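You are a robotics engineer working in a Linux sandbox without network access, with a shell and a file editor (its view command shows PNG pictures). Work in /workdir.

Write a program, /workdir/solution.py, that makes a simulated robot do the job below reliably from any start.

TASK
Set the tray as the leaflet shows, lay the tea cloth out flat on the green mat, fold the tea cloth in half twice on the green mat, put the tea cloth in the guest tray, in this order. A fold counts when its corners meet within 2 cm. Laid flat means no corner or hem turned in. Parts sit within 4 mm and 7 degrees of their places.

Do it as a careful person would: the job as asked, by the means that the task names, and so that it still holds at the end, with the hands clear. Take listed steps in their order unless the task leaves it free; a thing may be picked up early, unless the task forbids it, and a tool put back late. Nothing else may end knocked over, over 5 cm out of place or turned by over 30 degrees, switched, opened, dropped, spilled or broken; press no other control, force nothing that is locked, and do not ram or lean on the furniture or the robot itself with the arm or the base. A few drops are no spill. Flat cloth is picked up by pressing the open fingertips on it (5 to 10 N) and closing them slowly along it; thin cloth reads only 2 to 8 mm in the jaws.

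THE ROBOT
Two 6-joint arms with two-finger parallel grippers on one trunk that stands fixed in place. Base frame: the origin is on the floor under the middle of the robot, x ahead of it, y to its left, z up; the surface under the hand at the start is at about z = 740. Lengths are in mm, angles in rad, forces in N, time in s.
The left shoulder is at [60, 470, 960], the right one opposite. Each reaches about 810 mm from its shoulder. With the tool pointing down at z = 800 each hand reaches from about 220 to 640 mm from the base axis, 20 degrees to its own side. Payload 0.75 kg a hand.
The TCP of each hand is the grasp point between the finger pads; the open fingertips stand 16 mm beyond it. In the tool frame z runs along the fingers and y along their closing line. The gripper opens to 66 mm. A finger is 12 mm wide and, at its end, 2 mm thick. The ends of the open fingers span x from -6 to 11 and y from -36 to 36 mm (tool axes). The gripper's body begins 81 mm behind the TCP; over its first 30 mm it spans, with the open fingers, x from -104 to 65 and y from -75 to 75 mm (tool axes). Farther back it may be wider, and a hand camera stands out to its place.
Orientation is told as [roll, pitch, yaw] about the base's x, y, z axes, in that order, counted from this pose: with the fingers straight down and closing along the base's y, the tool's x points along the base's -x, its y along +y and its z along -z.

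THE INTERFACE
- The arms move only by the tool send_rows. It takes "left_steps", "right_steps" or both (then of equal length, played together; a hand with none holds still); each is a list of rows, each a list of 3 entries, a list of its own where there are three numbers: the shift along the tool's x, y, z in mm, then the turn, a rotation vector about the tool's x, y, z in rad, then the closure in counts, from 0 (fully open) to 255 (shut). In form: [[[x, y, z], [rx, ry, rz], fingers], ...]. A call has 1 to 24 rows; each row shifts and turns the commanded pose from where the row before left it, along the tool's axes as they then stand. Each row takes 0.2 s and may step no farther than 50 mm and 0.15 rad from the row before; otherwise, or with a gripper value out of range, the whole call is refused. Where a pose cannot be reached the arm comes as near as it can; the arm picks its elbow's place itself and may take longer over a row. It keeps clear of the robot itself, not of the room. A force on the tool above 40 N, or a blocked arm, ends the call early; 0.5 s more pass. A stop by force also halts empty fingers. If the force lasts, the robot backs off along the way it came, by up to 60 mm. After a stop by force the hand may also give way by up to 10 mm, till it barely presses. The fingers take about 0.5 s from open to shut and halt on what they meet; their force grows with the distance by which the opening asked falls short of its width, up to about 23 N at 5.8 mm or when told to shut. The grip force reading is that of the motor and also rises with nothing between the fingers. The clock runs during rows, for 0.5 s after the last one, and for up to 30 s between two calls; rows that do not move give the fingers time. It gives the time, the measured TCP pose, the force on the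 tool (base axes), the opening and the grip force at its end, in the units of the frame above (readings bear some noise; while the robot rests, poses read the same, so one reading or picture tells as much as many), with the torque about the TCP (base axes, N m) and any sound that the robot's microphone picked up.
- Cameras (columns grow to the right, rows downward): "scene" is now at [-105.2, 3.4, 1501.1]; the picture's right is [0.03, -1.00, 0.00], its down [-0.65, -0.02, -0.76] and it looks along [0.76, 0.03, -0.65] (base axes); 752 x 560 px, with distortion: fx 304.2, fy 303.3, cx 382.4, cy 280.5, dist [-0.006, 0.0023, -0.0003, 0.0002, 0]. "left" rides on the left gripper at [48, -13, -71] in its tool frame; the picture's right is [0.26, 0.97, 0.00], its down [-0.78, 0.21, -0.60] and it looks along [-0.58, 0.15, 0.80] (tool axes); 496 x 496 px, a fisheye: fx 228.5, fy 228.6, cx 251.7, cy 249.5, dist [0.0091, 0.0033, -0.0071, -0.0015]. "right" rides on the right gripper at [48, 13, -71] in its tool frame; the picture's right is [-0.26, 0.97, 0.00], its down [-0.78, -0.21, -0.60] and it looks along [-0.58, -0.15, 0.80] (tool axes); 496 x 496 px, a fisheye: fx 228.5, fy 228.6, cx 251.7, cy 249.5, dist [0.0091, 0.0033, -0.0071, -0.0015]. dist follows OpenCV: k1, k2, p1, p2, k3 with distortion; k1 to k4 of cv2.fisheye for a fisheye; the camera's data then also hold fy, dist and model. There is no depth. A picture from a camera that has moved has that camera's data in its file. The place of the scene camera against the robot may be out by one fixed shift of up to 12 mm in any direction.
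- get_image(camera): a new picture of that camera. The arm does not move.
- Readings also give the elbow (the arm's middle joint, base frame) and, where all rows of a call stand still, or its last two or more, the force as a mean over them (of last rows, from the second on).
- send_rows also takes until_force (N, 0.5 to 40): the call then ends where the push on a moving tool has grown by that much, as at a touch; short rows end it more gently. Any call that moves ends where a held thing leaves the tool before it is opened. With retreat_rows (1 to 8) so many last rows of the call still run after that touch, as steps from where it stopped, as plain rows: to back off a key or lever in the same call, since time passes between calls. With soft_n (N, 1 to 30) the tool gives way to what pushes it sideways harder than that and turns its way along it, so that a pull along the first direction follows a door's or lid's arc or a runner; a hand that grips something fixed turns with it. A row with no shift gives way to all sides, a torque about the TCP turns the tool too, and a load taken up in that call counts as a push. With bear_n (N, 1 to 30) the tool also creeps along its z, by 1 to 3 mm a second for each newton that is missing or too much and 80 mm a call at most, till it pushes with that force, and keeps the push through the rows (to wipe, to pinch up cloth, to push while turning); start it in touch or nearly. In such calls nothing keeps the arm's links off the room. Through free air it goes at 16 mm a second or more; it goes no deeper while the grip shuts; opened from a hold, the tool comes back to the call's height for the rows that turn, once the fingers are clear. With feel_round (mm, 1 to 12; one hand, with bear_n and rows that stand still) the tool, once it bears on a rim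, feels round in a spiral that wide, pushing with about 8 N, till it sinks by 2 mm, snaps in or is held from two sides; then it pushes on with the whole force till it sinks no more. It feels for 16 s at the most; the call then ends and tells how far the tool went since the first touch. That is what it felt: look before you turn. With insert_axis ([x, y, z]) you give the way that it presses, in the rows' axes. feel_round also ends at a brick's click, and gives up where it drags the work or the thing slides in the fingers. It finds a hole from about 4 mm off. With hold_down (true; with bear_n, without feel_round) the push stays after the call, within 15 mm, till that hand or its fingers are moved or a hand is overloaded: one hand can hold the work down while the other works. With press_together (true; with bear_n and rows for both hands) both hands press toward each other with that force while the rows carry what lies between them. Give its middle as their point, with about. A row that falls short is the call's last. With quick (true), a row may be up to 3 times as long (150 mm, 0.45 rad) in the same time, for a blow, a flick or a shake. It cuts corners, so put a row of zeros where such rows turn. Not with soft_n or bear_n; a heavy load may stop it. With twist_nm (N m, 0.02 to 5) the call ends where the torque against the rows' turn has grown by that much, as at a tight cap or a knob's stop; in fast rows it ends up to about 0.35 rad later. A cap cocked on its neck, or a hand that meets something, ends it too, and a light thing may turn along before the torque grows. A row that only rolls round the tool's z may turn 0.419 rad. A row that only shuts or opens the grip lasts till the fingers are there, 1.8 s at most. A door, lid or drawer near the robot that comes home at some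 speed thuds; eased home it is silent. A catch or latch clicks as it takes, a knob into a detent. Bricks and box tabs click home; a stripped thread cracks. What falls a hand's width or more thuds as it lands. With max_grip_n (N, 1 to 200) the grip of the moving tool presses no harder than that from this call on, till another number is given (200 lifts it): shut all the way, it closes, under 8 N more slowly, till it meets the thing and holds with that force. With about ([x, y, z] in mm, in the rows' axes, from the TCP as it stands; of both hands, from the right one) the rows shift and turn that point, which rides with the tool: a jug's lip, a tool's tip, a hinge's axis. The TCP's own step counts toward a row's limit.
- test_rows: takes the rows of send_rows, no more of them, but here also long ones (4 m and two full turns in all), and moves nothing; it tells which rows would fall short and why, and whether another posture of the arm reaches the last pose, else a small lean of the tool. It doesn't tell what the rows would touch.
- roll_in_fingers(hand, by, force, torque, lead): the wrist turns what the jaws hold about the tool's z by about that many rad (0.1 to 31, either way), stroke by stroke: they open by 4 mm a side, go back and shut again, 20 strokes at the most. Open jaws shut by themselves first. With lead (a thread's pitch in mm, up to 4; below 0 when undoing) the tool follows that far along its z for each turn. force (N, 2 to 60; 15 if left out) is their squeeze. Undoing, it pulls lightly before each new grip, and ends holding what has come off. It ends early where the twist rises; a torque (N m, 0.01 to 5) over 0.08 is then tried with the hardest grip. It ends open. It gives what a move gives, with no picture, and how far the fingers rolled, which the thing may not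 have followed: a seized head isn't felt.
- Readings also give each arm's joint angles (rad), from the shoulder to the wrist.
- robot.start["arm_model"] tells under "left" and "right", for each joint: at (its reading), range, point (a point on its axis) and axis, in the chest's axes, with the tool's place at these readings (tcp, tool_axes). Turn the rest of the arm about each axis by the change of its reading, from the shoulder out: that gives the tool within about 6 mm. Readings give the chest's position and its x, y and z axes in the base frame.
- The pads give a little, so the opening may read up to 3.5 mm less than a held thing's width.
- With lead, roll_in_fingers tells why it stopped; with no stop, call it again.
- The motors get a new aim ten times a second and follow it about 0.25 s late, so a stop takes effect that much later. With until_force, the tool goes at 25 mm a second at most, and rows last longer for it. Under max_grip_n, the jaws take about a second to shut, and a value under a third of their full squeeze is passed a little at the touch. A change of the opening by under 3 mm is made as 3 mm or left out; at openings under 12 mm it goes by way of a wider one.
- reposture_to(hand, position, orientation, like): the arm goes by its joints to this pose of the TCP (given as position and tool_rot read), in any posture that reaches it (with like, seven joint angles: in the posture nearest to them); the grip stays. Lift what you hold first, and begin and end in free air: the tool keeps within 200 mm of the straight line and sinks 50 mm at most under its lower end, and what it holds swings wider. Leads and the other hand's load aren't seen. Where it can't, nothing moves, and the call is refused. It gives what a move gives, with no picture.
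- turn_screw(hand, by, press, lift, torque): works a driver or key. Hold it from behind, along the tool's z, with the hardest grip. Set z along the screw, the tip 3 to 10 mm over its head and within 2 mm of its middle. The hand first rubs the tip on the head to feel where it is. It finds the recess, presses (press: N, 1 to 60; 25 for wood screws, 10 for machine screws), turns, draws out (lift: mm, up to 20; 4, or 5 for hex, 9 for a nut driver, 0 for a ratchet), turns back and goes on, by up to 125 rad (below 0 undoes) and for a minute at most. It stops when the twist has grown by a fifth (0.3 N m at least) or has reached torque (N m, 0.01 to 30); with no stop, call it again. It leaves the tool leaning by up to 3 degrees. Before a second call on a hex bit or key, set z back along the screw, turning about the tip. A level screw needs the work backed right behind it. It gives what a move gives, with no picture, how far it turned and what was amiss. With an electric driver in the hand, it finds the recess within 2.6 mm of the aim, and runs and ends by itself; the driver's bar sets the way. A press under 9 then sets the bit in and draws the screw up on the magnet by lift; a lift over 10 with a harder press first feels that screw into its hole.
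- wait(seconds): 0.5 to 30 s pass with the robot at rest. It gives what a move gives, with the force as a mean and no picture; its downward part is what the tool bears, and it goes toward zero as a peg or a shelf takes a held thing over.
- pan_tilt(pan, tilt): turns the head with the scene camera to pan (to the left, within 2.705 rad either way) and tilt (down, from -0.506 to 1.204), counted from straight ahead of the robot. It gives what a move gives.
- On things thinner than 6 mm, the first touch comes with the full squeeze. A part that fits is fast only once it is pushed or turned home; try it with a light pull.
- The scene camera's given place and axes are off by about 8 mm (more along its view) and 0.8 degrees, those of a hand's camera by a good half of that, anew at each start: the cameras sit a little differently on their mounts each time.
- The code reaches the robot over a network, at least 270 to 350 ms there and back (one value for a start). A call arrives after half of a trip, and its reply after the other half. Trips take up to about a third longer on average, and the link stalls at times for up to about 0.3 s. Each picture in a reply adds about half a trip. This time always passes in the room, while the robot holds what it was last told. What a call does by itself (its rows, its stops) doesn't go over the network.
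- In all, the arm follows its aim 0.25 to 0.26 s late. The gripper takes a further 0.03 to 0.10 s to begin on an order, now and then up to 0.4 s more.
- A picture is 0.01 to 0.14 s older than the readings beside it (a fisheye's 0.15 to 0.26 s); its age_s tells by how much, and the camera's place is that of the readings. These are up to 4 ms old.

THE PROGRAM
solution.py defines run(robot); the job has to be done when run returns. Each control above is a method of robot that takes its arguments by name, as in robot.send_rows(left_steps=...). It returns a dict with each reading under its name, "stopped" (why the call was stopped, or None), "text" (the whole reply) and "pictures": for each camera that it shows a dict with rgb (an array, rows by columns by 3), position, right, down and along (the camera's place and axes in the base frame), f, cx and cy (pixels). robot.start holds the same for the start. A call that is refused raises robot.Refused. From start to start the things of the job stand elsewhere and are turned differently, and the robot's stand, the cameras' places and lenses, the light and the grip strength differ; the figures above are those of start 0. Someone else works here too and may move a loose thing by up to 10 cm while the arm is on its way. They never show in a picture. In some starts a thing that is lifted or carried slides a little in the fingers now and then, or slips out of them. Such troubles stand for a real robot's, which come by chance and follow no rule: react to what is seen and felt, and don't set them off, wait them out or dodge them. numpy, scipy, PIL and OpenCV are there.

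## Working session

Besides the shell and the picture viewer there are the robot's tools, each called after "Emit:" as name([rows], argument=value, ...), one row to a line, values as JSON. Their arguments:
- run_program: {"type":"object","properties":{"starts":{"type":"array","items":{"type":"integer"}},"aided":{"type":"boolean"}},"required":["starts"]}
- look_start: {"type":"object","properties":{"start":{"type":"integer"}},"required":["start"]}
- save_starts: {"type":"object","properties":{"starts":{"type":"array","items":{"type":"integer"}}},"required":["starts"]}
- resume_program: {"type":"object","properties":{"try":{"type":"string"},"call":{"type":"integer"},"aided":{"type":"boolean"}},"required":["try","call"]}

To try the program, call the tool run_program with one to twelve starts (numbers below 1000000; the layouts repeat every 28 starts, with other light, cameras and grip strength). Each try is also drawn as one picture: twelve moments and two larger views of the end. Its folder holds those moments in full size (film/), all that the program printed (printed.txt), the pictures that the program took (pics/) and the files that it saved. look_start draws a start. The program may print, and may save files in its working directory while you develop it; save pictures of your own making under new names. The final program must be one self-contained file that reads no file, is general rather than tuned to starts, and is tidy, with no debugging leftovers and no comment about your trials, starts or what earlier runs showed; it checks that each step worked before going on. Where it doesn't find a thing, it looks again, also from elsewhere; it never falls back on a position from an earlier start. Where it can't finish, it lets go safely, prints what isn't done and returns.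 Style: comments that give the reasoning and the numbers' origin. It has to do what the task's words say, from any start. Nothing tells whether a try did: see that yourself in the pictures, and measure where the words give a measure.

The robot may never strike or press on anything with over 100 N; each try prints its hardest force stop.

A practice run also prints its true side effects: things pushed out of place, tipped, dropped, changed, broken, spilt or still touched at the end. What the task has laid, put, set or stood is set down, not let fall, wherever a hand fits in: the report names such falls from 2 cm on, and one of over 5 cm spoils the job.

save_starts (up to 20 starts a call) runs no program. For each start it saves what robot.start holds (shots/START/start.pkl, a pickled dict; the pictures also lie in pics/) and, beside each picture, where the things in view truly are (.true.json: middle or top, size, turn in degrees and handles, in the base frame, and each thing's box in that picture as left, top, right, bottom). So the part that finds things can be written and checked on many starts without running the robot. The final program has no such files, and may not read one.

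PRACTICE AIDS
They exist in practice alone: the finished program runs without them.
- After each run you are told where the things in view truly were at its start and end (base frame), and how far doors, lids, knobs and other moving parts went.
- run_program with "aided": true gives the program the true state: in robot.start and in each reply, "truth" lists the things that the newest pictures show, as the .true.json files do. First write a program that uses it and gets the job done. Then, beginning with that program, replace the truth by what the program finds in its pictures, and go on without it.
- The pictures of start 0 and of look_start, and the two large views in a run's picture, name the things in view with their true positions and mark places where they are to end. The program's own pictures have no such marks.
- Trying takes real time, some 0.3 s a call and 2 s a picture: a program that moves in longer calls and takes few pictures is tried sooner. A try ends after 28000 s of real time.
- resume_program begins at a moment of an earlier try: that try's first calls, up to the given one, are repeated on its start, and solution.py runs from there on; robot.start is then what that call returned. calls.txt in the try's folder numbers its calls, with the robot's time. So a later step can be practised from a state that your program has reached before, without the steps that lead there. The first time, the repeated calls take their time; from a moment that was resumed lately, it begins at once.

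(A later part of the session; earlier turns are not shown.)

```bash
cd /workdir && cat src/10_geometry.py src/20_pictures.py
```

```text
import cv2
import numpy as np
from scipy.optimize import least_squares
from scipy.spatial.transform import Rotation

HANDS = ("left", "right")
SIDE = {"left": 1.0, "right": -1.0}
UP = np.array([0.0, 0.0, 1.0])
TABLE = 740.0                       # top of the table and of the mat


class Trouble(Exception):
    """A step could not be done; the text says which."""


# ---------------------------------------------------------------- geometry

def unit(v):
    v = np.asarray(v, float)
    return v / (np.linalg.norm(v, axis=-1, keepdims=True) + 1e-12)


def norm(v):
    return np.linalg.norm(v, axis=-1)


def at(xy, z):
    """The point(s) xy at height z."""
    xy = np.asarray(xy, float)[..., :2]
    return np.concatenate([xy, np.broadcast_to(np.asarray(z, float), xy.shape[:-1])[..., None]], -1)


def heading(angle):
    return np.stack([np.cos(angle), np.sin(angle)], -1)


def bearing(v):
    return np.arctan2(v[..., 1], v[..., 0])


def wrap(angle, period=2 * np.pi):
    return (angle + period / 2) % period - period / 2


def turn(vector):
    return cv2.Rodrigues(np.asarray(vector, float))[0]


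def turn_of(matrix):
    return Rotation.from_matrix(matrix).as_rotvec()


def about_z(a):
    c, s = np.cos(a), np.sin(a)
    return np.array([[c, -s, 0], [s, c, 0], [0, 0, 1.0]])


def about_y(a):
    c, s = np.cos(a), np.sin(a)
    return np.array([[c, 0, s], [0, 1.0, 0], [-s, 0, c]])


def tool_axes(yaw, tilt=0.0, toward=None):
    """Tool axes: fingers down, the hand camera looking along yaw, then the fingers
    swung by tilt toward the bearing `toward` (yaw itself if left out)."""
    toward = yaw if toward is None else toward
    swing = turn(tilt * np.array([np.sin(toward), -np.cos(toward), 0.0]))
    return swing @ about_z(yaw) @ np.diag([-1.0, 1.0, -1.0])


def yaw_of(axes):
    return bearing(axes[:, 1]) - np.pi / 2


def left_of(v):
    return np.stack([-v[..., 1], v[..., 0]], -1)


def rectangle(place, size):
    """Corners, counter-clockwise from the near right, of a rectangle at (x, y, yaw)."""
    signs = np.array([[-1, -1], [1, -1], [1, 1], [-1, 1]]) * np.asarray(size) / 2
    return place[:2] + signs @ about_z(place[2])[:2, :2].T


def local(place, points):
    """Points in the axes of a thing at (x, y, yaw)."""
    return (np.asarray(points, float)[..., :2] - place[:2]) @ about_z(place[2])[:2, :2]


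def world(place, points):
    return np.asarray(points, float) @ about_z(place[2])[:2, :2].T + place[:2]


# -------------------------------------------------------------- kinematics
# Lengths are those of robot.start["arm_model"] with all joints at zero. The
# reading's third joint is fixed and left out; the left arm's roll joints count
# the other way round.

SHOULDER = {"left": np.array([60.0, 470.0, 960.0]), "right": np.array([60.0, -470.0, 960.0])}
JOINT_SIGN = {"left": np.array([-1.0, 1, 1, -1, 1, -1]), "right": np.ones(6)}
UPPER_ARM = np.array([59.6, 0.0, 300.0])
FOREARM = 300.0
HAND = 199.7
# The joints' ranges less a margin; the elbow and the wrist also stay clear of straight.
JOINT_LOW = np.array([-2.9, -1.7, 0.47, -2.9, 0.2, -2.9])
JOINT_HIGH = np.array([2.9, 1.17, 3.0, 2.9, 2.1, 2.9])


def forward(hand, q):
    """TCP, tool axes, elbow and wrist at joint angles q."""
    upper = about_z(q[0]) @ about_y(q[1])
    fore = upper @ about_y(q[2])
    axes = fore @ about_z(q[3]) @ about_y(q[4]) @ about_z(q[5])
    elbow = SHOULDER[hand] + upper @ UPPER_ARM
    wrist = elbow + FOREARM * fore[:, 2]
    return wrist + HAND * axes[:, 2], axes, elbow, wrist


def inverse(hand, position, axes):
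    """Elbow-up joint angles for a pose, or None beyond the arm's length."""
    w = position - HAND * axes[:, 2] - SHOULDER[hand]
    a, kink = norm(UPPER_ARM), np.arctan2(UPPER_ARM[0], UPPER_ARM[2])
    cosine = (w @ w - a * a - FOREARM ** 2) / (2 * a * FOREARM)
    if abs(cosine) > 1:
        return None
    bend = np.arccos(cosine)
    q0 = np.arctan2(w[1], w[0])
    q1 = (np.arctan2(norm(w[:2]), w[2]) - kink
          - np.arctan2(FOREARM * np.sin(bend), a + FOREARM * cosine))
    q2 = bend + kink
    m = (about_z(q0) @ about_y(q1 + q2)).T @ axes
    return np.array([q0, q1, q2, np.arctan2(m[1, 2], m[0, 2]),
                     np.arccos(np.clip(m[2, 2], -1, 1)), np.arctan2(m[2, 1], -m[2, 0])])


def camera_mount(hand):
    """Nominal place and axes (right, down, along) of a hand camera in its tool frame."""
    s = SIDE[hand]
    along = unit([-0.5767, 0.1528 * s, 0.8025])
    right = np.array([0.256 * s, 0.9667, 0.0])
    right = unit(right - along * (right @ along))
    return np.array([48.0, -12.7 * s, -70.7]), np.stack([right, np.cross(along, right), along], 1)


MOUNT = {hand: camera_mount(hand) for hand in HANDS}


# ---------------------------------------------------------------- pictures

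def sample(image, pixels):
    """Image values at any array of (column, row) positions; zero outside."""
    pixels = np.asarray(pixels, np.float32)
    flat = pixels.reshape(-1, 2)
    padded = np.concatenate([flat, np.zeros((-len(flat) % 500 or 500, 2), np.float32)]).reshape(-1, 500, 2)
    values = cv2.remap(image, padded[..., 0], padded[..., 1], cv2.INTER_LINEAR)
    return values.reshape(-1, *image.shape[2:])[:len(flat)].reshape(*pixels.shape[:-1], *image.shape[2:])


class View:
    """A picture with its lens. position and axes begin as the robot gives them and
    are then replaced by the calibrated ones."""

    def __init__(self, name, shot):
        self.name = name
        self.image = cv2.GaussianBlur(np.asarray(shot["rgb"], np.float32), (0, 0), 0.7)
        self.position = self.given_position = np.array(shot["position"], float)
        axes = np.stack([shot["right"], shot["down"], shot["along"]], 1)
        self.axes = self.given_axes = turn(turn_of(axes))
        self.centre = np.array([shot["cx"], shot["cy"]])
        self.focal = np.array([shot["f"], shot.get("fy", shot["f"])])
        self.fisheye = shot.get("model") == "fisheye"
        self.k = np.array(shot.get("dist", np.zeros(5)), float)
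        if name in HANDS:
            shift, mount = MOUNT[name]
            tool = self.axes @ mount.T
            self.joints = inverse(name, self.position - tool @ shift, tool)

    def _stretch(self, t):
        """Radial factor of the lens at angle (fisheye) or tangent t."""
        k, t2 = self.k, t * t
        if self.fisheye:
            return 1 + t2 * (k[0] + t2 * (k[1] + t2 * (k[2] + t2 * k[3])))
        return 1 + t2 * (k[0] + t2 * (k[1] + t2 * k[4]))

    def project(self, points):
        p = (np.asarray(points, float) - self.position) @ self.axes
        r = norm(p[..., :2]) + 1e-9
        t = np.minimum(np.arctan2(r, p[..., 2]), 1.4)
        t = t if self.fisheye else np.minimum(np.tan(t), 2.5)
        return self.centre + self.focal * p[..., :2] * (t * self._stretch(t) / r)[..., None]

    def rays(self, pixels):
        """Unit rays through pixels, in the camera's axes."""
        p = (np.asarray(pixels, float) - self.centre) / self.focal
        r = norm(p) + 1e-9
        t = r
        for _ in range(5):
            t = r / self._stretch(t)
        t = t if self.fisheye else np.arctan(t)
        return at(p * (np.sin(t) / r)[..., None], np.cos(t))

    def on_plane(self, pixels, z):
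        rays = self.rays(pixels) @ self.axes.T
        return self.position + rays * ((z - self.position[2]) / np.minimum(rays[..., 2], -1e-3))[..., None]

    def colours(self, points):
        return sample(self.image, self.project(points))


class Plan:
    """A view redrawn from straight above on the level plane z; rows run along x."""

    def __init__(self, view, centre, size, z, scale):
        self.scale = scale
        self.origin = np.asarray(centre, float)[:2] - np.asarray(size) / 2
        rows, columns = (np.broadcast_to(size, 2) / scale).astype(int)
        self.grid = self.origin + scale * np.moveaxis(np.mgrid[:rows, :columns], 0, -1)
        self.image = view.colours(at(self.grid, z))

    def blobs(self, mask, least_area):
        """Outlines (mm) of the mask's patches of at least that many mm2, largest first."""
        found = cv2.findContours(mask.astype(np.uint8), cv2.RETR_EXTERNAL, cv2.CHAIN_APPROX_NONE)[0]
        found = [c for c in found if cv2.contourArea(c) * self.scale ** 2 >= least_area]
        found.sort(key=cv2.contourArea, reverse=True)
        return [self.origin + self.scale * c[:, 0, ::-1] for c in found]


def area(outline):
    return cv2.contourArea(np.asarray(outline, np.float32))


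def opened(mask, size):
    kernel = cv2.getStructuringElement(cv2.MORPH_ELLIPSE, (size, size))
    return cv2.morphologyEx(mask.astype(np.uint8), cv2.MORPH_OPEN, kernel) > 0


def closed(mask, size):
    kernel = cv2.getStructuringElement(cv2.MORPH_ELLIPSE, (size, size))
    return cv2.morphologyEx(mask.astype(np.uint8), cv2.MORPH_CLOSE, kernel) > 0


# Surfaces are told apart by a = log(G/R) and b = log(B/G), which shadows and exposure
# leave alone. Their usual (a, b): mat (0.17, -0.40), table (-0.11, -0.30), wood (-0.40,
# -0.70), cloth (0.15, 0.30). The limits lie between these and allow for colour casts.

MAT_COLOUR = np.array([89.0, 106.0, 70.0])      # each camera's gains make the mat look so


def chroma(image):
    logs = np.log(image + 3.0)
    return logs[..., 1] - logs[..., 0], logs[..., 2] - logs[..., 1]


def is_mat(image):
    a, b = chroma(image)
    return (a > 0.06) & (a < 0.3) & (b < -0.22) & (image[..., 1] > 30)


def is_table(image):
    a, b = chroma(image)
    return (a < -0.02) & (a > -0.21) & (b < -0.15) & (b > -0.46) & (image[..., 0] > 70)


def is_wood(image):
    a, b = chroma(image)
    return (a < -0.24) & (b < -0.42) & (image[..., 0] > 45)


def is_blue(image):
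    return (chroma(image)[1] > 0.06) & (image[..., 2] > image[..., 0] + 7)


def is_pale(image, limit=-0.25):
    """Less yellow than table, mat and wood: paper, china, the cloth's stripes and sheen."""
    return (chroma(image)[1] > limit) & (image.max(-1) > 45)


def is_bamboo(image):
    a, b = chroma(image)
    return (a < -0.1) & (a > -0.6) & (b < -0.52) & (image[..., 0] > 45)


def is_finger(image):
    return image.max(-1) < 42


def is_lit(image):
    return image.max(-1) > 60


def border(image, inside, outside, gap=4):
    """Sub-pixel points where one kind of surface gives way to another, with outward normals."""
    found = cv2.findContours(opened(inside(image), 3).astype(np.uint8), cv2.RETR_LIST, cv2.CHAIN_APPROX_NONE)[0]
    found = [c[:, 0].astype(float) for c in found if len(c) > 60]
    if not found:
        return np.zeros((0, 2)), np.zeros((0, 2))
    points = np.concatenate([c[::2] for c in found])
    along = np.concatenate([(np.roll(c, -4, 0) - np.roll(c, 4, 0))[::2] for c in found])
    normals = unit(along[:, ::-1] * [-1, 1])
    steps = np.arange(-gap, gap + 1.01, 0.5)
    cuts = sample(image, points[:, None] + steps[:, None] * normals[:, None])
    clean = inside(cuts[:, :2]).all(1) & outside(cuts[:, -2:]).all(1)
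    points, normals, cuts = points[clean], normals[clean], cuts[clean]
    change = cuts[:, -1] - cuts[:, 0]
    share = np.einsum("nsk,nk->ns", cuts - cuts[:, :1], change) / (change ** 2).sum(1)[:, None]
    offsets = steps[-1] - 0.5 * (np.clip(share, 0, 1).sum(1) - 0.5)
    return points + offsets[:, None] * normals, normals
```

```bash
cd /workdir && cat src/30_calibration.py src/40_arms.py
```

```text
# ------------------------------------------------------------- calibration
# The readings are off by degrees, but in a steady way: each joint has an offset, each
# arm's foot and each camera a small shift. These are fitted at the start, together with
# the places of mat and tray, so that the edges of mat, tray and fingertips fall where
# the pictures show them. All later work is done in the frame that results.

MAT_SIZE = np.array([380.0, 400.0])
TRAY_SIZE = np.array([300.0, 206.0])
TRAY_TOP = TABLE + 16.0
# A fingertip's outline in the tool frame, with y counted outward from its pad: the
# tip's two corners, a point up its back and one up its pad. Triangulated from hand
# pictures at several openings; the finger on the camera's side comes first.
FINGERTIP = np.array([
    [[8.43, 0.48, 17.97], [-1.24, 0.02, 16.33], [13.38, 12.06, -7.6], [-12.37, 3.21, -11.6]],
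    [[8.45, 0.11, 16.77], [-1.44, -0.07, 16.35], [12.49, 14.37, -7.6], [-11.76, 2.85, -11.6]]])
TIP = np.array([3.5, 0.0, 16.5])    # the middle between the fingertips

# What is fitted, and how far (mm, rad) it is expected to lie from the given value.
ARM_SPREAD = np.r_[0.02, 0.02, 0.02, 0.05, 0.05, 0.06,     # joint offsets
                   5, 5, 4, 0.005, 0.005,                  # the foot's shift and lean
                   4, 4, 4, 0.005, 0.005, 0.005]           # the camera on its mount
SPREAD = {"left": ARM_SPREAD, "right": ARM_SPREAD, "scene": np.r_[9, 9, 9, 0.01, 0.01, 0.01],
          "mat": np.r_[40, 40, 0.1], "tray": np.r_[40, 40, 0.1]}


class Calibration:
    def __init__(self, mat, tray):
        self.guess = {name: np.zeros(len(spread)) for name, spread in SPREAD.items()}
        self.guess.update(mat=np.array(mat, float), tray=np.array(tray, float))
        self.value = {name: guess.copy() for name, guess in self.guess.items()}
        self.sightings = []
        self.gain = {}

    def tool(self, hand, q):
        """True TCP and tool axes at read joint angles."""
        x = self.value[hand]
        position, axes = forward(hand, q + x[:6])[:2]
        lean = turn([x[9], x[10], 0])
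        return SHOULDER[hand] + x[6:9] + lean @ (position - SHOULDER[hand]), lean @ axes

    def joints(self, hand, position, axes):
        """The joint readings at which the tool truly has this pose; None if out of reach."""
        x = self.value[hand]
        back = turn([x[9], x[10], 0]).T
        q = inverse(hand, SHOULDER[hand] + back @ (position - SHOULDER[hand] - x[6:9]), back @ axes)
        if q is None or (q - x[:6] < JOINT_LOW).any() or (q - x[:6] > JOINT_HIGH).any():
            return None
        return q - x[:6]

    def mount(self, hand):
        x = self.value[hand]
        return MOUNT[hand][0] + x[11:14], turn(x[14:17]) @ MOUNT[hand][1]

    def place(self, view):
        """Give a view its true position and axes."""
        if view.name in HANDS:
            view.tcp, view.tool = self.tool(view.name, view.joints)
            shift, axes = self.mount(view.name)
            view.position, view.axes = view.tcp + view.tool @ shift, view.tool @ axes
        else:
            x = self.value["scene"]
            view.position, view.axes = view.given_position + x[:3], turn(x[3:]) @ view.given_axes
        return view

    def _edges(self, kind, view):
        """The model's edges as (from, to), each with its surface on the left as seen."""
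        if kind == "fingers":
            lines = []
            for s in (1.0, -1.0):
                near, far, back, pad = (FINGERTIP[int(s == SIDE[view.name])] + [0, view.opening / 2, 0]) * [1, s, 1]
                lines += [np.array(line)[::int(s)] for line in ((back, near), (near, far), (far, pad))]
            return view.tcp + np.array(lines) @ view.tool.T
        corners = rectangle(self.value[kind], MAT_SIZE if kind == "mat" else TRAY_SIZE)
        lines = at(np.stack([corners, np.roll(corners, -1, 0)], 1), TABLE)
        if kind == "mat":
            return lines[[0, 2, 3]]     # the leaflet may stand on the far edge
        facing = np.cross(lines[:, 1] - lines[:, 0], view.position - lines[:, 0])[:, 2] < 0
        lines[~facing, :, 2] = TRAY_TOP
        return lines

    def balance(self, views):
        """Take one camera's colour cast and exposure from the middle of the mat."""
        points = at(world(self.value["mat"], np.mgrid[-130:130:10, -130:130:10].reshape(2, -1).T), TABLE)
        colours = np.concatenate([view.colours(points) for view in views])
        green = (colours[:, 1] > 50) & (colours[:, 1] > colours[:, 0]) & (colours[:, 1] > colours[:, 2])
        if green.sum() > 100:
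            gain = self.gain[views[0].name] = np.float32(MAT_COLOUR / np.median(colours[green], 0))
            for view in views:
                view.image *= gain

    def add(self, view):
        kinds = [("mat", is_mat, is_table, 4), ("tray", is_wood, is_table, 4)]
        if view.name in HANDS:
            kinds.append(("fingers", is_finger, is_lit, 3))
        for kind, inside, outside, gap in kinds:
            pixels, normals = border(view.image, inside, outside, gap)
            rays = view.rays(pixels)
            self.sightings.append((view, kind, rays, unit(view.rays(pixels + normals) - rays)))

    def _match(self, sighting, gate):
        """The border points within gate (rad) of a model edge that runs their way, and which."""
        view, kind, rays, normals = sighting
        lines = self._edges(kind, self.place(view)) - view.position
        planes = unit(np.cross(lines[:, 0], lines[:, 1]))
        seen = rays @ view.axes.T
        across = np.cross(planes[None], seen[:, None])
        span = lines[:, 1] - lines[:, 0]
        share = -(across * lines[:, 0]).sum(-1) / ((across * span).sum(-1) + 1e-12)
        ahead = ((lines[:, 0] + share[..., None] * span) * seen[:, None]).sum(-1) > 0
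        margin = 0.12 if kind == "fingers" else 0.04
        fits = ahead & (abs(share - 0.5) < 0.5 - margin) & (normals @ view.axes.T @ planes.T > 0.85)
        miss = np.where(fits, abs(seen @ planes.T), np.inf)
        good = miss.min(1) < gate
        return view, kind, rays[good], miss.argmin(1)[good]

    def _misses(self, match):
        view, kind, rays, which = match
        lines = self._edges(kind, self.place(view)) - view.position
        return (rays @ view.axes.T * unit(np.cross(lines[:, 0], lines[:, 1]))[which]).sum(1)

    def solve(self, gates=(0.2, 0.12, 0.06, 0.03, 0.015, 0.008, 0.006, 0.006)):
        """Gauss-Newton with a gate that narrows. Returns the number of points that fit,
        by camera and kind."""
        first = dict(zip(SPREAD, np.cumsum([0] + [len(s) for s in SPREAD.values()])))
        spread = np.concatenate(list(SPREAD.values()))
        for gate in gates:
            # Other wood lies near the tray, so it is matched only once the mat has been.
            matches = [self._match(s, gate) for s in self.sightings if s[1] != "tray" or gate < 0.1]
            matches = [m for m in matches if len(m[3]) > 5]
            for _ in range(2):
                normal = np.eye(len(spread))
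                slope = np.concatenate([self.value[n] - self.guess[n] for n in SPREAD]) / spread
                for match in matches:
                    miss = self._misses(match)
                    jacobian = np.zeros((len(miss), len(spread)))
                    for name in (match[0].name, match[1]):
                        for i, step in enumerate(SPREAD.get(name, ())):
                            self.value[name][i] += 1e-3 * step
                            jacobian[:, first[name] + i] = (self._misses(match) - miss) / 1e-3
                            self.value[name][i] -= 1e-3 * step
                    # Points along one edge share their errors: an edge counts as 10 points at most.
                    counts = np.bincount(match[3])[match[3]]
                    weight = np.minimum(1, 10 / counts) / ((gate / 3) ** 2 + miss ** 2)
                    normal += jacobian.T @ (weight[:, None] * jacobian)
                    slope += jacobian.T @ (weight * miss)
                change = -np.linalg.solve(normal, slope) * spread
                for name in SPREAD:
                    self.value[name] += change[first[name]:first[name] + len(SPREAD[name])]
        fitted = {}
        for view, kind, rays, _ in matches:
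            fitted[view.name, kind] = fitted.get((view.name, kind), 0) + len(rays)
        return fitted


def box_of(outline):
    """Place (x, y, yaw within 45 degrees) and size of the smallest rectangle round an outline."""
    centre, size, angle = cv2.minAreaRect(np.asarray(outline, np.float32))
    yaw = wrap(np.radians(angle), np.pi / 2)
    swapped = abs(wrap(np.radians(angle) - yaw, np.pi)) > 1
    return np.r_[centre, yaw], np.array(size[::-1] if swapped else size)


def find_mat_and_tray(scene):
    """Rough places of mat and tray in a scene picture; None for what is not there."""
    plan = Plan(scene, (500, 0), (700, 1500), TABLE, 3.0)
    mat = tray = None
    for outline in plan.blobs(opened(is_mat(plan.image), 5), 0.5 * MAT_SIZE.prod())[:1]:
        mat, size = box_of(outline)
        mat[:2] = world(mat, (MAT_SIZE - size) / 2)     # measured from the near right corner
    least = 0.25
    for outline in plan.blobs(opened(is_wood(plan.image), 5), 0.6 * TRAY_SIZE.prod()):
        place, size = box_of(outline)
        if size[1] > size[0]:
            place[2], size = wrap(place[2] + np.pi / 2, np.pi), size[::-1]
        misfit = abs(np.log(size / TRAY_SIZE)).max()
        if misfit < least:
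            tray, least = place, misfit
    return mat, tray


# ------------------------------------------------------------------ motion
# A joint comes to rest short of its aim by its friction, and the shoulder and elbow sag.
# Both were read off joint angles against commands and are added to the aim beforehand.

FRICTION = np.array([2.3, 12.5, 7.0, 2.5, 3.0, 2.5]) * 1e-3     # rad
TAKE_UP = np.array([2.0, 2.0, 5.0, 4.0, 4.0, 4.0]) * 1e-3       # travel over which it is added
STIFFNESS = 2.0                         # N per mm that the aim lies below a surface
FULL_OPEN = 66.0
FAST, STEADY, SLOW = 34.0, 20.0, 8.0    # mm a row
TURN_ARM = 300.0                        # a turn of 1 rad counts as so many mm of path


def sag(hand, q):
    elbow, wrist = (norm((p - SHOULDER[hand])[:2]) for p in forward(hand, q)[2:])
    return np.array([0, 2.3e-5 * (elbow + 1.4 * wrist), 2.7e-5 * (wrist - elbow), 0, 0, 0])


def between(a, b, share):
    """The pose that share of the way from pose a to pose b."""
    return a[0] + share * (b[0] - a[0]), a[1] @ turn(share * turn_of(a[1].T @ b[1]))


class Arms:
    """Both arms in the calibrated frame. A pose is (fingertips' middle, tool axes)."""

    def __init__(self, robot):
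        self.robot = robot
        self.calibration = Calibration(np.zeros(3), np.zeros(3))
        self.q, self.opening, self.force = {}, {}, {}
        self._read(robot.start)
        self.aim = {hand: self.q[hand] - sag(hand, self.q[hand]) for hand in HANDS}
        self.closure = {hand: 0 for hand in HANDS}

    def _read(self, reply):
        self.reply = reply
        for hand in HANDS:
            axes = Rotation.from_euler("xyz", reply[hand + "_tool_rot"]).as_matrix() @ tool_axes(0.0)
            q = inverse(hand, np.array(reply[hand + "_position"], float), axes)
            read = np.array(reply[hand + "_joint angles"])[[0, 1, 3, 4, 5, 6]] * JOINT_SIGN[hand]
            self.q[hand] = q if q is not None and abs(q - read).max() < 0.02 else read
            self.opening[hand] = reply[hand + "_grip_width"]
            self.force[hand] = np.array(reply.get(hand + "_mean force", reply[hand + "_contact_force"]))

    def pose(self, hand, q=None):
        position, axes = self.calibration.tool(hand, self.q[hand] if q is None else q)
        return position + axes @ TIP, axes

    def joints(self, hand, pose):
        return self.calibration.joints(hand, pose[0] - pose[1] @ TIP, pose[1])

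    def look(self, camera):
        view = View(camera, self.robot.get_image(camera=camera)["pictures"][camera])
        view.opening = self.opening.get(camera)
        view.image *= self.calibration.gain.get(camera, 1)
        return self.calibration.place(view)

    def _send(self, aims, bearable="as was asked", **options):
        """Play joint aims, one a row and hand. Returns whether it was stopped for the bearable reason."""
        count = len(next(iter(aims.values())))
        size = int(np.ceil(count / np.ceil(count / 24)))
        for first in range(0, count, size):
            steps = {}
            for hand, series in aims.items():
                steps[hand + "_steps"] = rows = []
                position, axes = forward(hand, self.aim[hand])[:2]
                for aim, closure in series[first:first + size]:
                    ahead, turned = forward(hand, aim)[:2]
                    shift, twist = (ahead - position) @ axes, turn_of(axes.T @ turned)
                    rows.append([shift.round(3).tolist(), twist.round(5).tolist(), int(closure)])
                    position, axes, self.aim[hand], self.closure[hand] = ahead, turned, aim, closure
            reply = self.robot.send_rows(**steps, **options)
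            self._read(reply)
            if reply["stopped"]:
                for hand in aims:       # a stop sets the command to the measured pose
                    self.aim[hand] = self.q[hand].copy()
                if bearable not in reply["stopped"]:
                    raise Trouble("a move was " + reply["stopped"].split(";")[0])
                return True
        return False

    def _track(self, hand, poses, lengths, shares):
        """Joint angles at those shares of a chain of straight lines from the present pose."""
        chain = [self.pose(hand)] + poses
        ends = np.r_[0, np.cumsum(lengths)]
        track = []
        for s in shares * ends[-1]:
            i = min(np.searchsorted(ends, s, "right"), len(poses)) - 1
            track.append(self.joints(hand, between(chain[i], chain[i + 1], (s - ends[i]) / lengths[i])))
        if track[-1] is None:
            raise Trouble("the %s hand can't reach %s" % (hand, poses[-1][0].round()))
        # Where the line leaves the arm's range, the joints go straight across the gap.
        track = [self.q[hand]] + track
        known = [i for i, q in enumerate(track) if q is not None]
        return np.array([np.interp(np.arange(1, len(track)), known, [track[i][j] for i in known])
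                         for j in range(6)]).T

    def _lengths(self, hand, poses):
        chain = [self.pose(hand)] + poses
        return [max(norm(b[0] - a[0]), TURN_ARM * norm(turn_of(a[1].T @ b[1])), 1e-3)
                for a, b in zip(chain, chain[1:])]

    def move(self, paths, speed=FAST, opening=None, free=True, **options):
        """Move hands through poses: paths is {hand: pose or list of poses}. Paths with equally
        many poses keep step. opening is one width, or two between which it changes on the way.
        free says that the hands end clear of everything."""
        paths = {hand: path if isinstance(path, list) else [path] for hand, path in paths.items()}
        lengths = {hand: self._lengths(hand, path) for hand, path in paths.items()}
        if len({len(path) for path in paths.values()}) == 1:
            lengths = dict.fromkeys(paths, np.max(list(lengths.values()), 0))
        length = max(sum(legs) for legs in lengths.values())
        count = int(np.ceil(length / speed))
        while True:
            # Ease in and out, so that nothing swings and the joints end on their friction's edge.
            pace = np.ones(count)
            if length > 8:
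                pace = np.r_[0.5, pace[1:], 0.55, 0.25]
            shares = np.cumsum(pace) / pace.sum()
            tracks = {hand: self._track(hand, path, lengths[hand], shares) for hand, path in paths.items()}
            aims, leans = {}, {}
            for hand, track in tracks.items():
                closures = [self.closure[hand] if opening is None else
                            self.counts(np.interp(share, (0, 1), np.broadcast_to(opening, 2))) for share in shares]
                before = self.q[hand]
                lean = np.clip((self.aim[hand] + sag(hand, before) - before) / FRICTION, -1, 1)
                aims[hand], sure = [], np.zeros(6)
                for q, closure in zip(track, closures):
                    lean = np.clip(lean + (q - before) / TAKE_UP, -1, 1)
                    sure = np.where((q - before) * lean >= 0, sure + abs(q - before), 0)
                    aims[hand].append((q - sag(hand, q) + lean * FRICTION, closure))
                    before = q
                leans[hand] = lean, sure > 2 * TAKE_UP
            if all(self._within_a_row(hand, aims[hand]) for hand in aims):
                break
            count += 1 + count // 4
        gaps = [hands_apart([self.pose(hand, tracks[hand][i] if hand in tracks else None) for hand in HANDS])
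                for i in range(len(shares))]
        if min(gaps) < min(-4.0, gaps[0] - 1):      # the model is some 15 mm too fat
            raise Trouble("the hands would touch each other")
        stopped = self._send(aims, **options)
        if free and not stopped:
            # What a joint still lacks is a steady error of the aim; later moves make up for it.
            for hand, (lean, moved) in leans.items():
                resting = self.q[hand] - sag(hand, self.q[hand]) + lean * FRICTION
                self.aim[hand] = np.where(moved, resting, self.aim[hand])
        return stopped

    def _within_a_row(self, hand, aims):
        poses = [forward(hand, aim)[:2] for aim in [self.aim[hand]] + [a[0] for a in aims]]
        return all(norm(b[0] - a[0]) < 49 and norm(turn_of(a[1].T @ b[1])) < 0.147
                   for a, b in zip(poses, poses[1:]))

    def centre(self, targets, offset=np.zeros(3), within=0.7):
        """Bring the fingertips, or a point at that offset from them in the tool's axes, over
        {hand: (x, y)}. Only the arm's foot and the wrist turn: they have little friction."""
        def spot(hand, q):
            position, axes = self.calibration.tool(hand, q)
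            return (position + axes @ (TIP + offset))[:2]

        for _ in range(4):
            aims = {}
            for hand, target in targets.items():
                here = spot(hand, self.q[hand])
                if norm(target[:2] - here) > within:
                    joints = np.eye(6)[[0, 4]]
                    levers = np.array([spot(hand, self.q[hand] + 1e-3 * j) - here for j in joints]) / 1e-3
                    change = np.linalg.solve(levers.T, target[:2] - here) @ joints
                    aims[hand] = [(self.aim[hand] + np.clip(1.1 * change, -0.03, 0.03), self.closure[hand])]
            if not aims:
                break
            self._send(aims)

    @staticmethod
    def counts(opening):
        return int(round(255 * (1 - np.clip(opening / FULL_OPEN, 0, 1))))

    def grip(self, hands, openings, **options):
        """Rows that stand still and take the fingers through these openings (mm)."""
        self._send({hand: [(self.aim[hand], self.counts(w)) for w in openings] for hand in hands}, **options)

    def glide(self, hands, openings):
        """The same at an even 0.2 s a row: a slight roll to and fro keeps rows from waiting."""
        roll = np.array([0, 0, 0, 0, 0, 0.002])
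        aims = {hand: self.aim[hand] for hand in hands}
        rows = {hand: [(aims[hand] + i % 2 * roll, self.counts(w)) for i, w in enumerate(openings)] for hand in hands}
        # Cloth that brushes the pads while it buckles can count as a thing that got lost.
        if self._send(rows, "left the tool"):
            self._send({hand: rows[hand][-1:] for hand in hands}, "left the tool")

    def press(self, hands, force):
        """With the fingertips on something, shift their aim until they push with about that force.
        Returns how far each aim was raised."""
        raised = dict.fromkeys(hands, 0.0)
        for _ in range(5):
            aims = {}
            for hand in hands:
                step = np.clip((self.force[hand][2] - force) / STIFFNESS, -4, 3)
                position, axes = forward(hand, self.aim[hand])[:2]
                aim = inverse(hand, position + step * UP, axes)
                if abs(step) > 1.2 and aim is not None:
                    aims[hand] = [(aim, self.closure[hand])]
                    raised[hand] += step
            if not aims:
                break
            self._send(aims)
        return raised

    def reaches(self, hand, pose):
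        """Whether the pose leaves every joint room for corrections."""
        q = self.joints(hand, pose)
        return q is not None and (q > JOINT_LOW + 0.09).all() and (q < JOINT_HIGH - 0.06).all()

    def swung(self, hand, point, axes, least=0.0, most=1.3):
        """A pose at point: these axes with the fingers swung away from the shoulder (close by,
        toward it) just as far as the reach needs. None if there is none."""
        outward = bearing(point - SHOULDER[hand])
        for tilt in sorted(np.arange(least - 0.6, most + 1e-6, 0.03), key=lambda tilt: abs(tilt - least)):
            pose = np.array(point, float), turn(tilt * np.array([np.sin(outward), -np.cos(outward), 0])) @ axes
            if self.reaches(hand, pose):
                return pose
        return None

    def reaching(self, hand, point, yaw=None, least=0.0, most=1.0):
        """The same from upright fingers."""
        yaw = bearing(point - SHOULDER[hand]) if yaw is None else yaw
        return self.swung(hand, point, tool_axes(yaw), least, most)

    def parked(self, hand):
        """Beside the table's middle, where the hand hides nothing from the scene camera."""
        return np.array([290.0, 640.0 * SIDE[hand], 985.0]), tool_axes(0.0)

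    def park(self, hands=HANDS):
        paths = {}
        for hand in hands:
            position, axes = self.pose(hand)
            # Up first: at 900 the fingertips clear all that stands on the table.
            rise = self.swung(hand, at(position, 900.0), axes) if position[2] < 880 else None
            paths[hand] = ([rise] if rise else []) + [self.parked(hand)]
        self.move(paths)


def calibrate(arms):
    """Find mat and tray, and fit the errors of arms and cameras."""
    arms.park()
    for pan, tilt in ((0.0, 0.85), (0.0, 0.7), (0.25, 0.95), (-0.25, 0.95)):
        arms.robot.pan_tilt(pan=pan, tilt=tilt)
        arms.robot.wait(seconds=0.5)
        scene = arms.look("scene")
        mat, tray = find_mat_and_tray(scene)
        if mat is not None and tray is not None:
            break
    else:
        raise Trouble("the green mat or the guest tray was not found")
    calibration = arms.calibration = Calibration(mat, tray)
    views = {"scene": [scene], "left": [], "right": []}
    # Each hand looks at the edges from places and turns that move every joint. Entries:
    # x from the mat's middle, y from it toward the hand's side, height, yaw inward, tilt.
    near_mat = [(-160, 40, 980, 0.2, 0.0), (-60, 20, 900, 0.9, 0.4), (-150, 0, 890, -0.1, 0.0)]
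    aside = [(-130, 290, 960, 0.5, 0.0), (0, 270, 900, 0.8, 0.0), (-140, 250, 900, 0.0, 0.35)]
    for first in HANDS:
        for stations in zip(near_mat, aside):
            poses = {}
            for hand in HANDS:
                x, y, z, yaw, tilt = stations[hand != first]
                point = at(mat[:2] + [x, y * SIDE[hand]], z)
                point[0] = np.clip(point[0], 280, 430)      # short of the leaflet
                poses[hand] = arms.reaching(hand, point, -yaw * SIDE[hand], tilt)
            arms.move({hand: pose for hand, pose in poses.items() if pose})
            arms.grip(HANDS, [FULL_OPEN])
            for hand in HANDS:
                views[hand].append(arms.look(hand))
    for series in views.values():
        calibration.balance(series)
        for view in series:
            calibration.add(view)
    fitted = calibration.solve()
    calibration.sightings = []
    for hand in HANDS:
        if fitted.get((hand, "mat"), 0) < 200 or fitted.get((hand, "fingers"), 0) < 100:
            raise Trouble("the %s hand's camera could not be calibrated" % hand)
    return fitted
```

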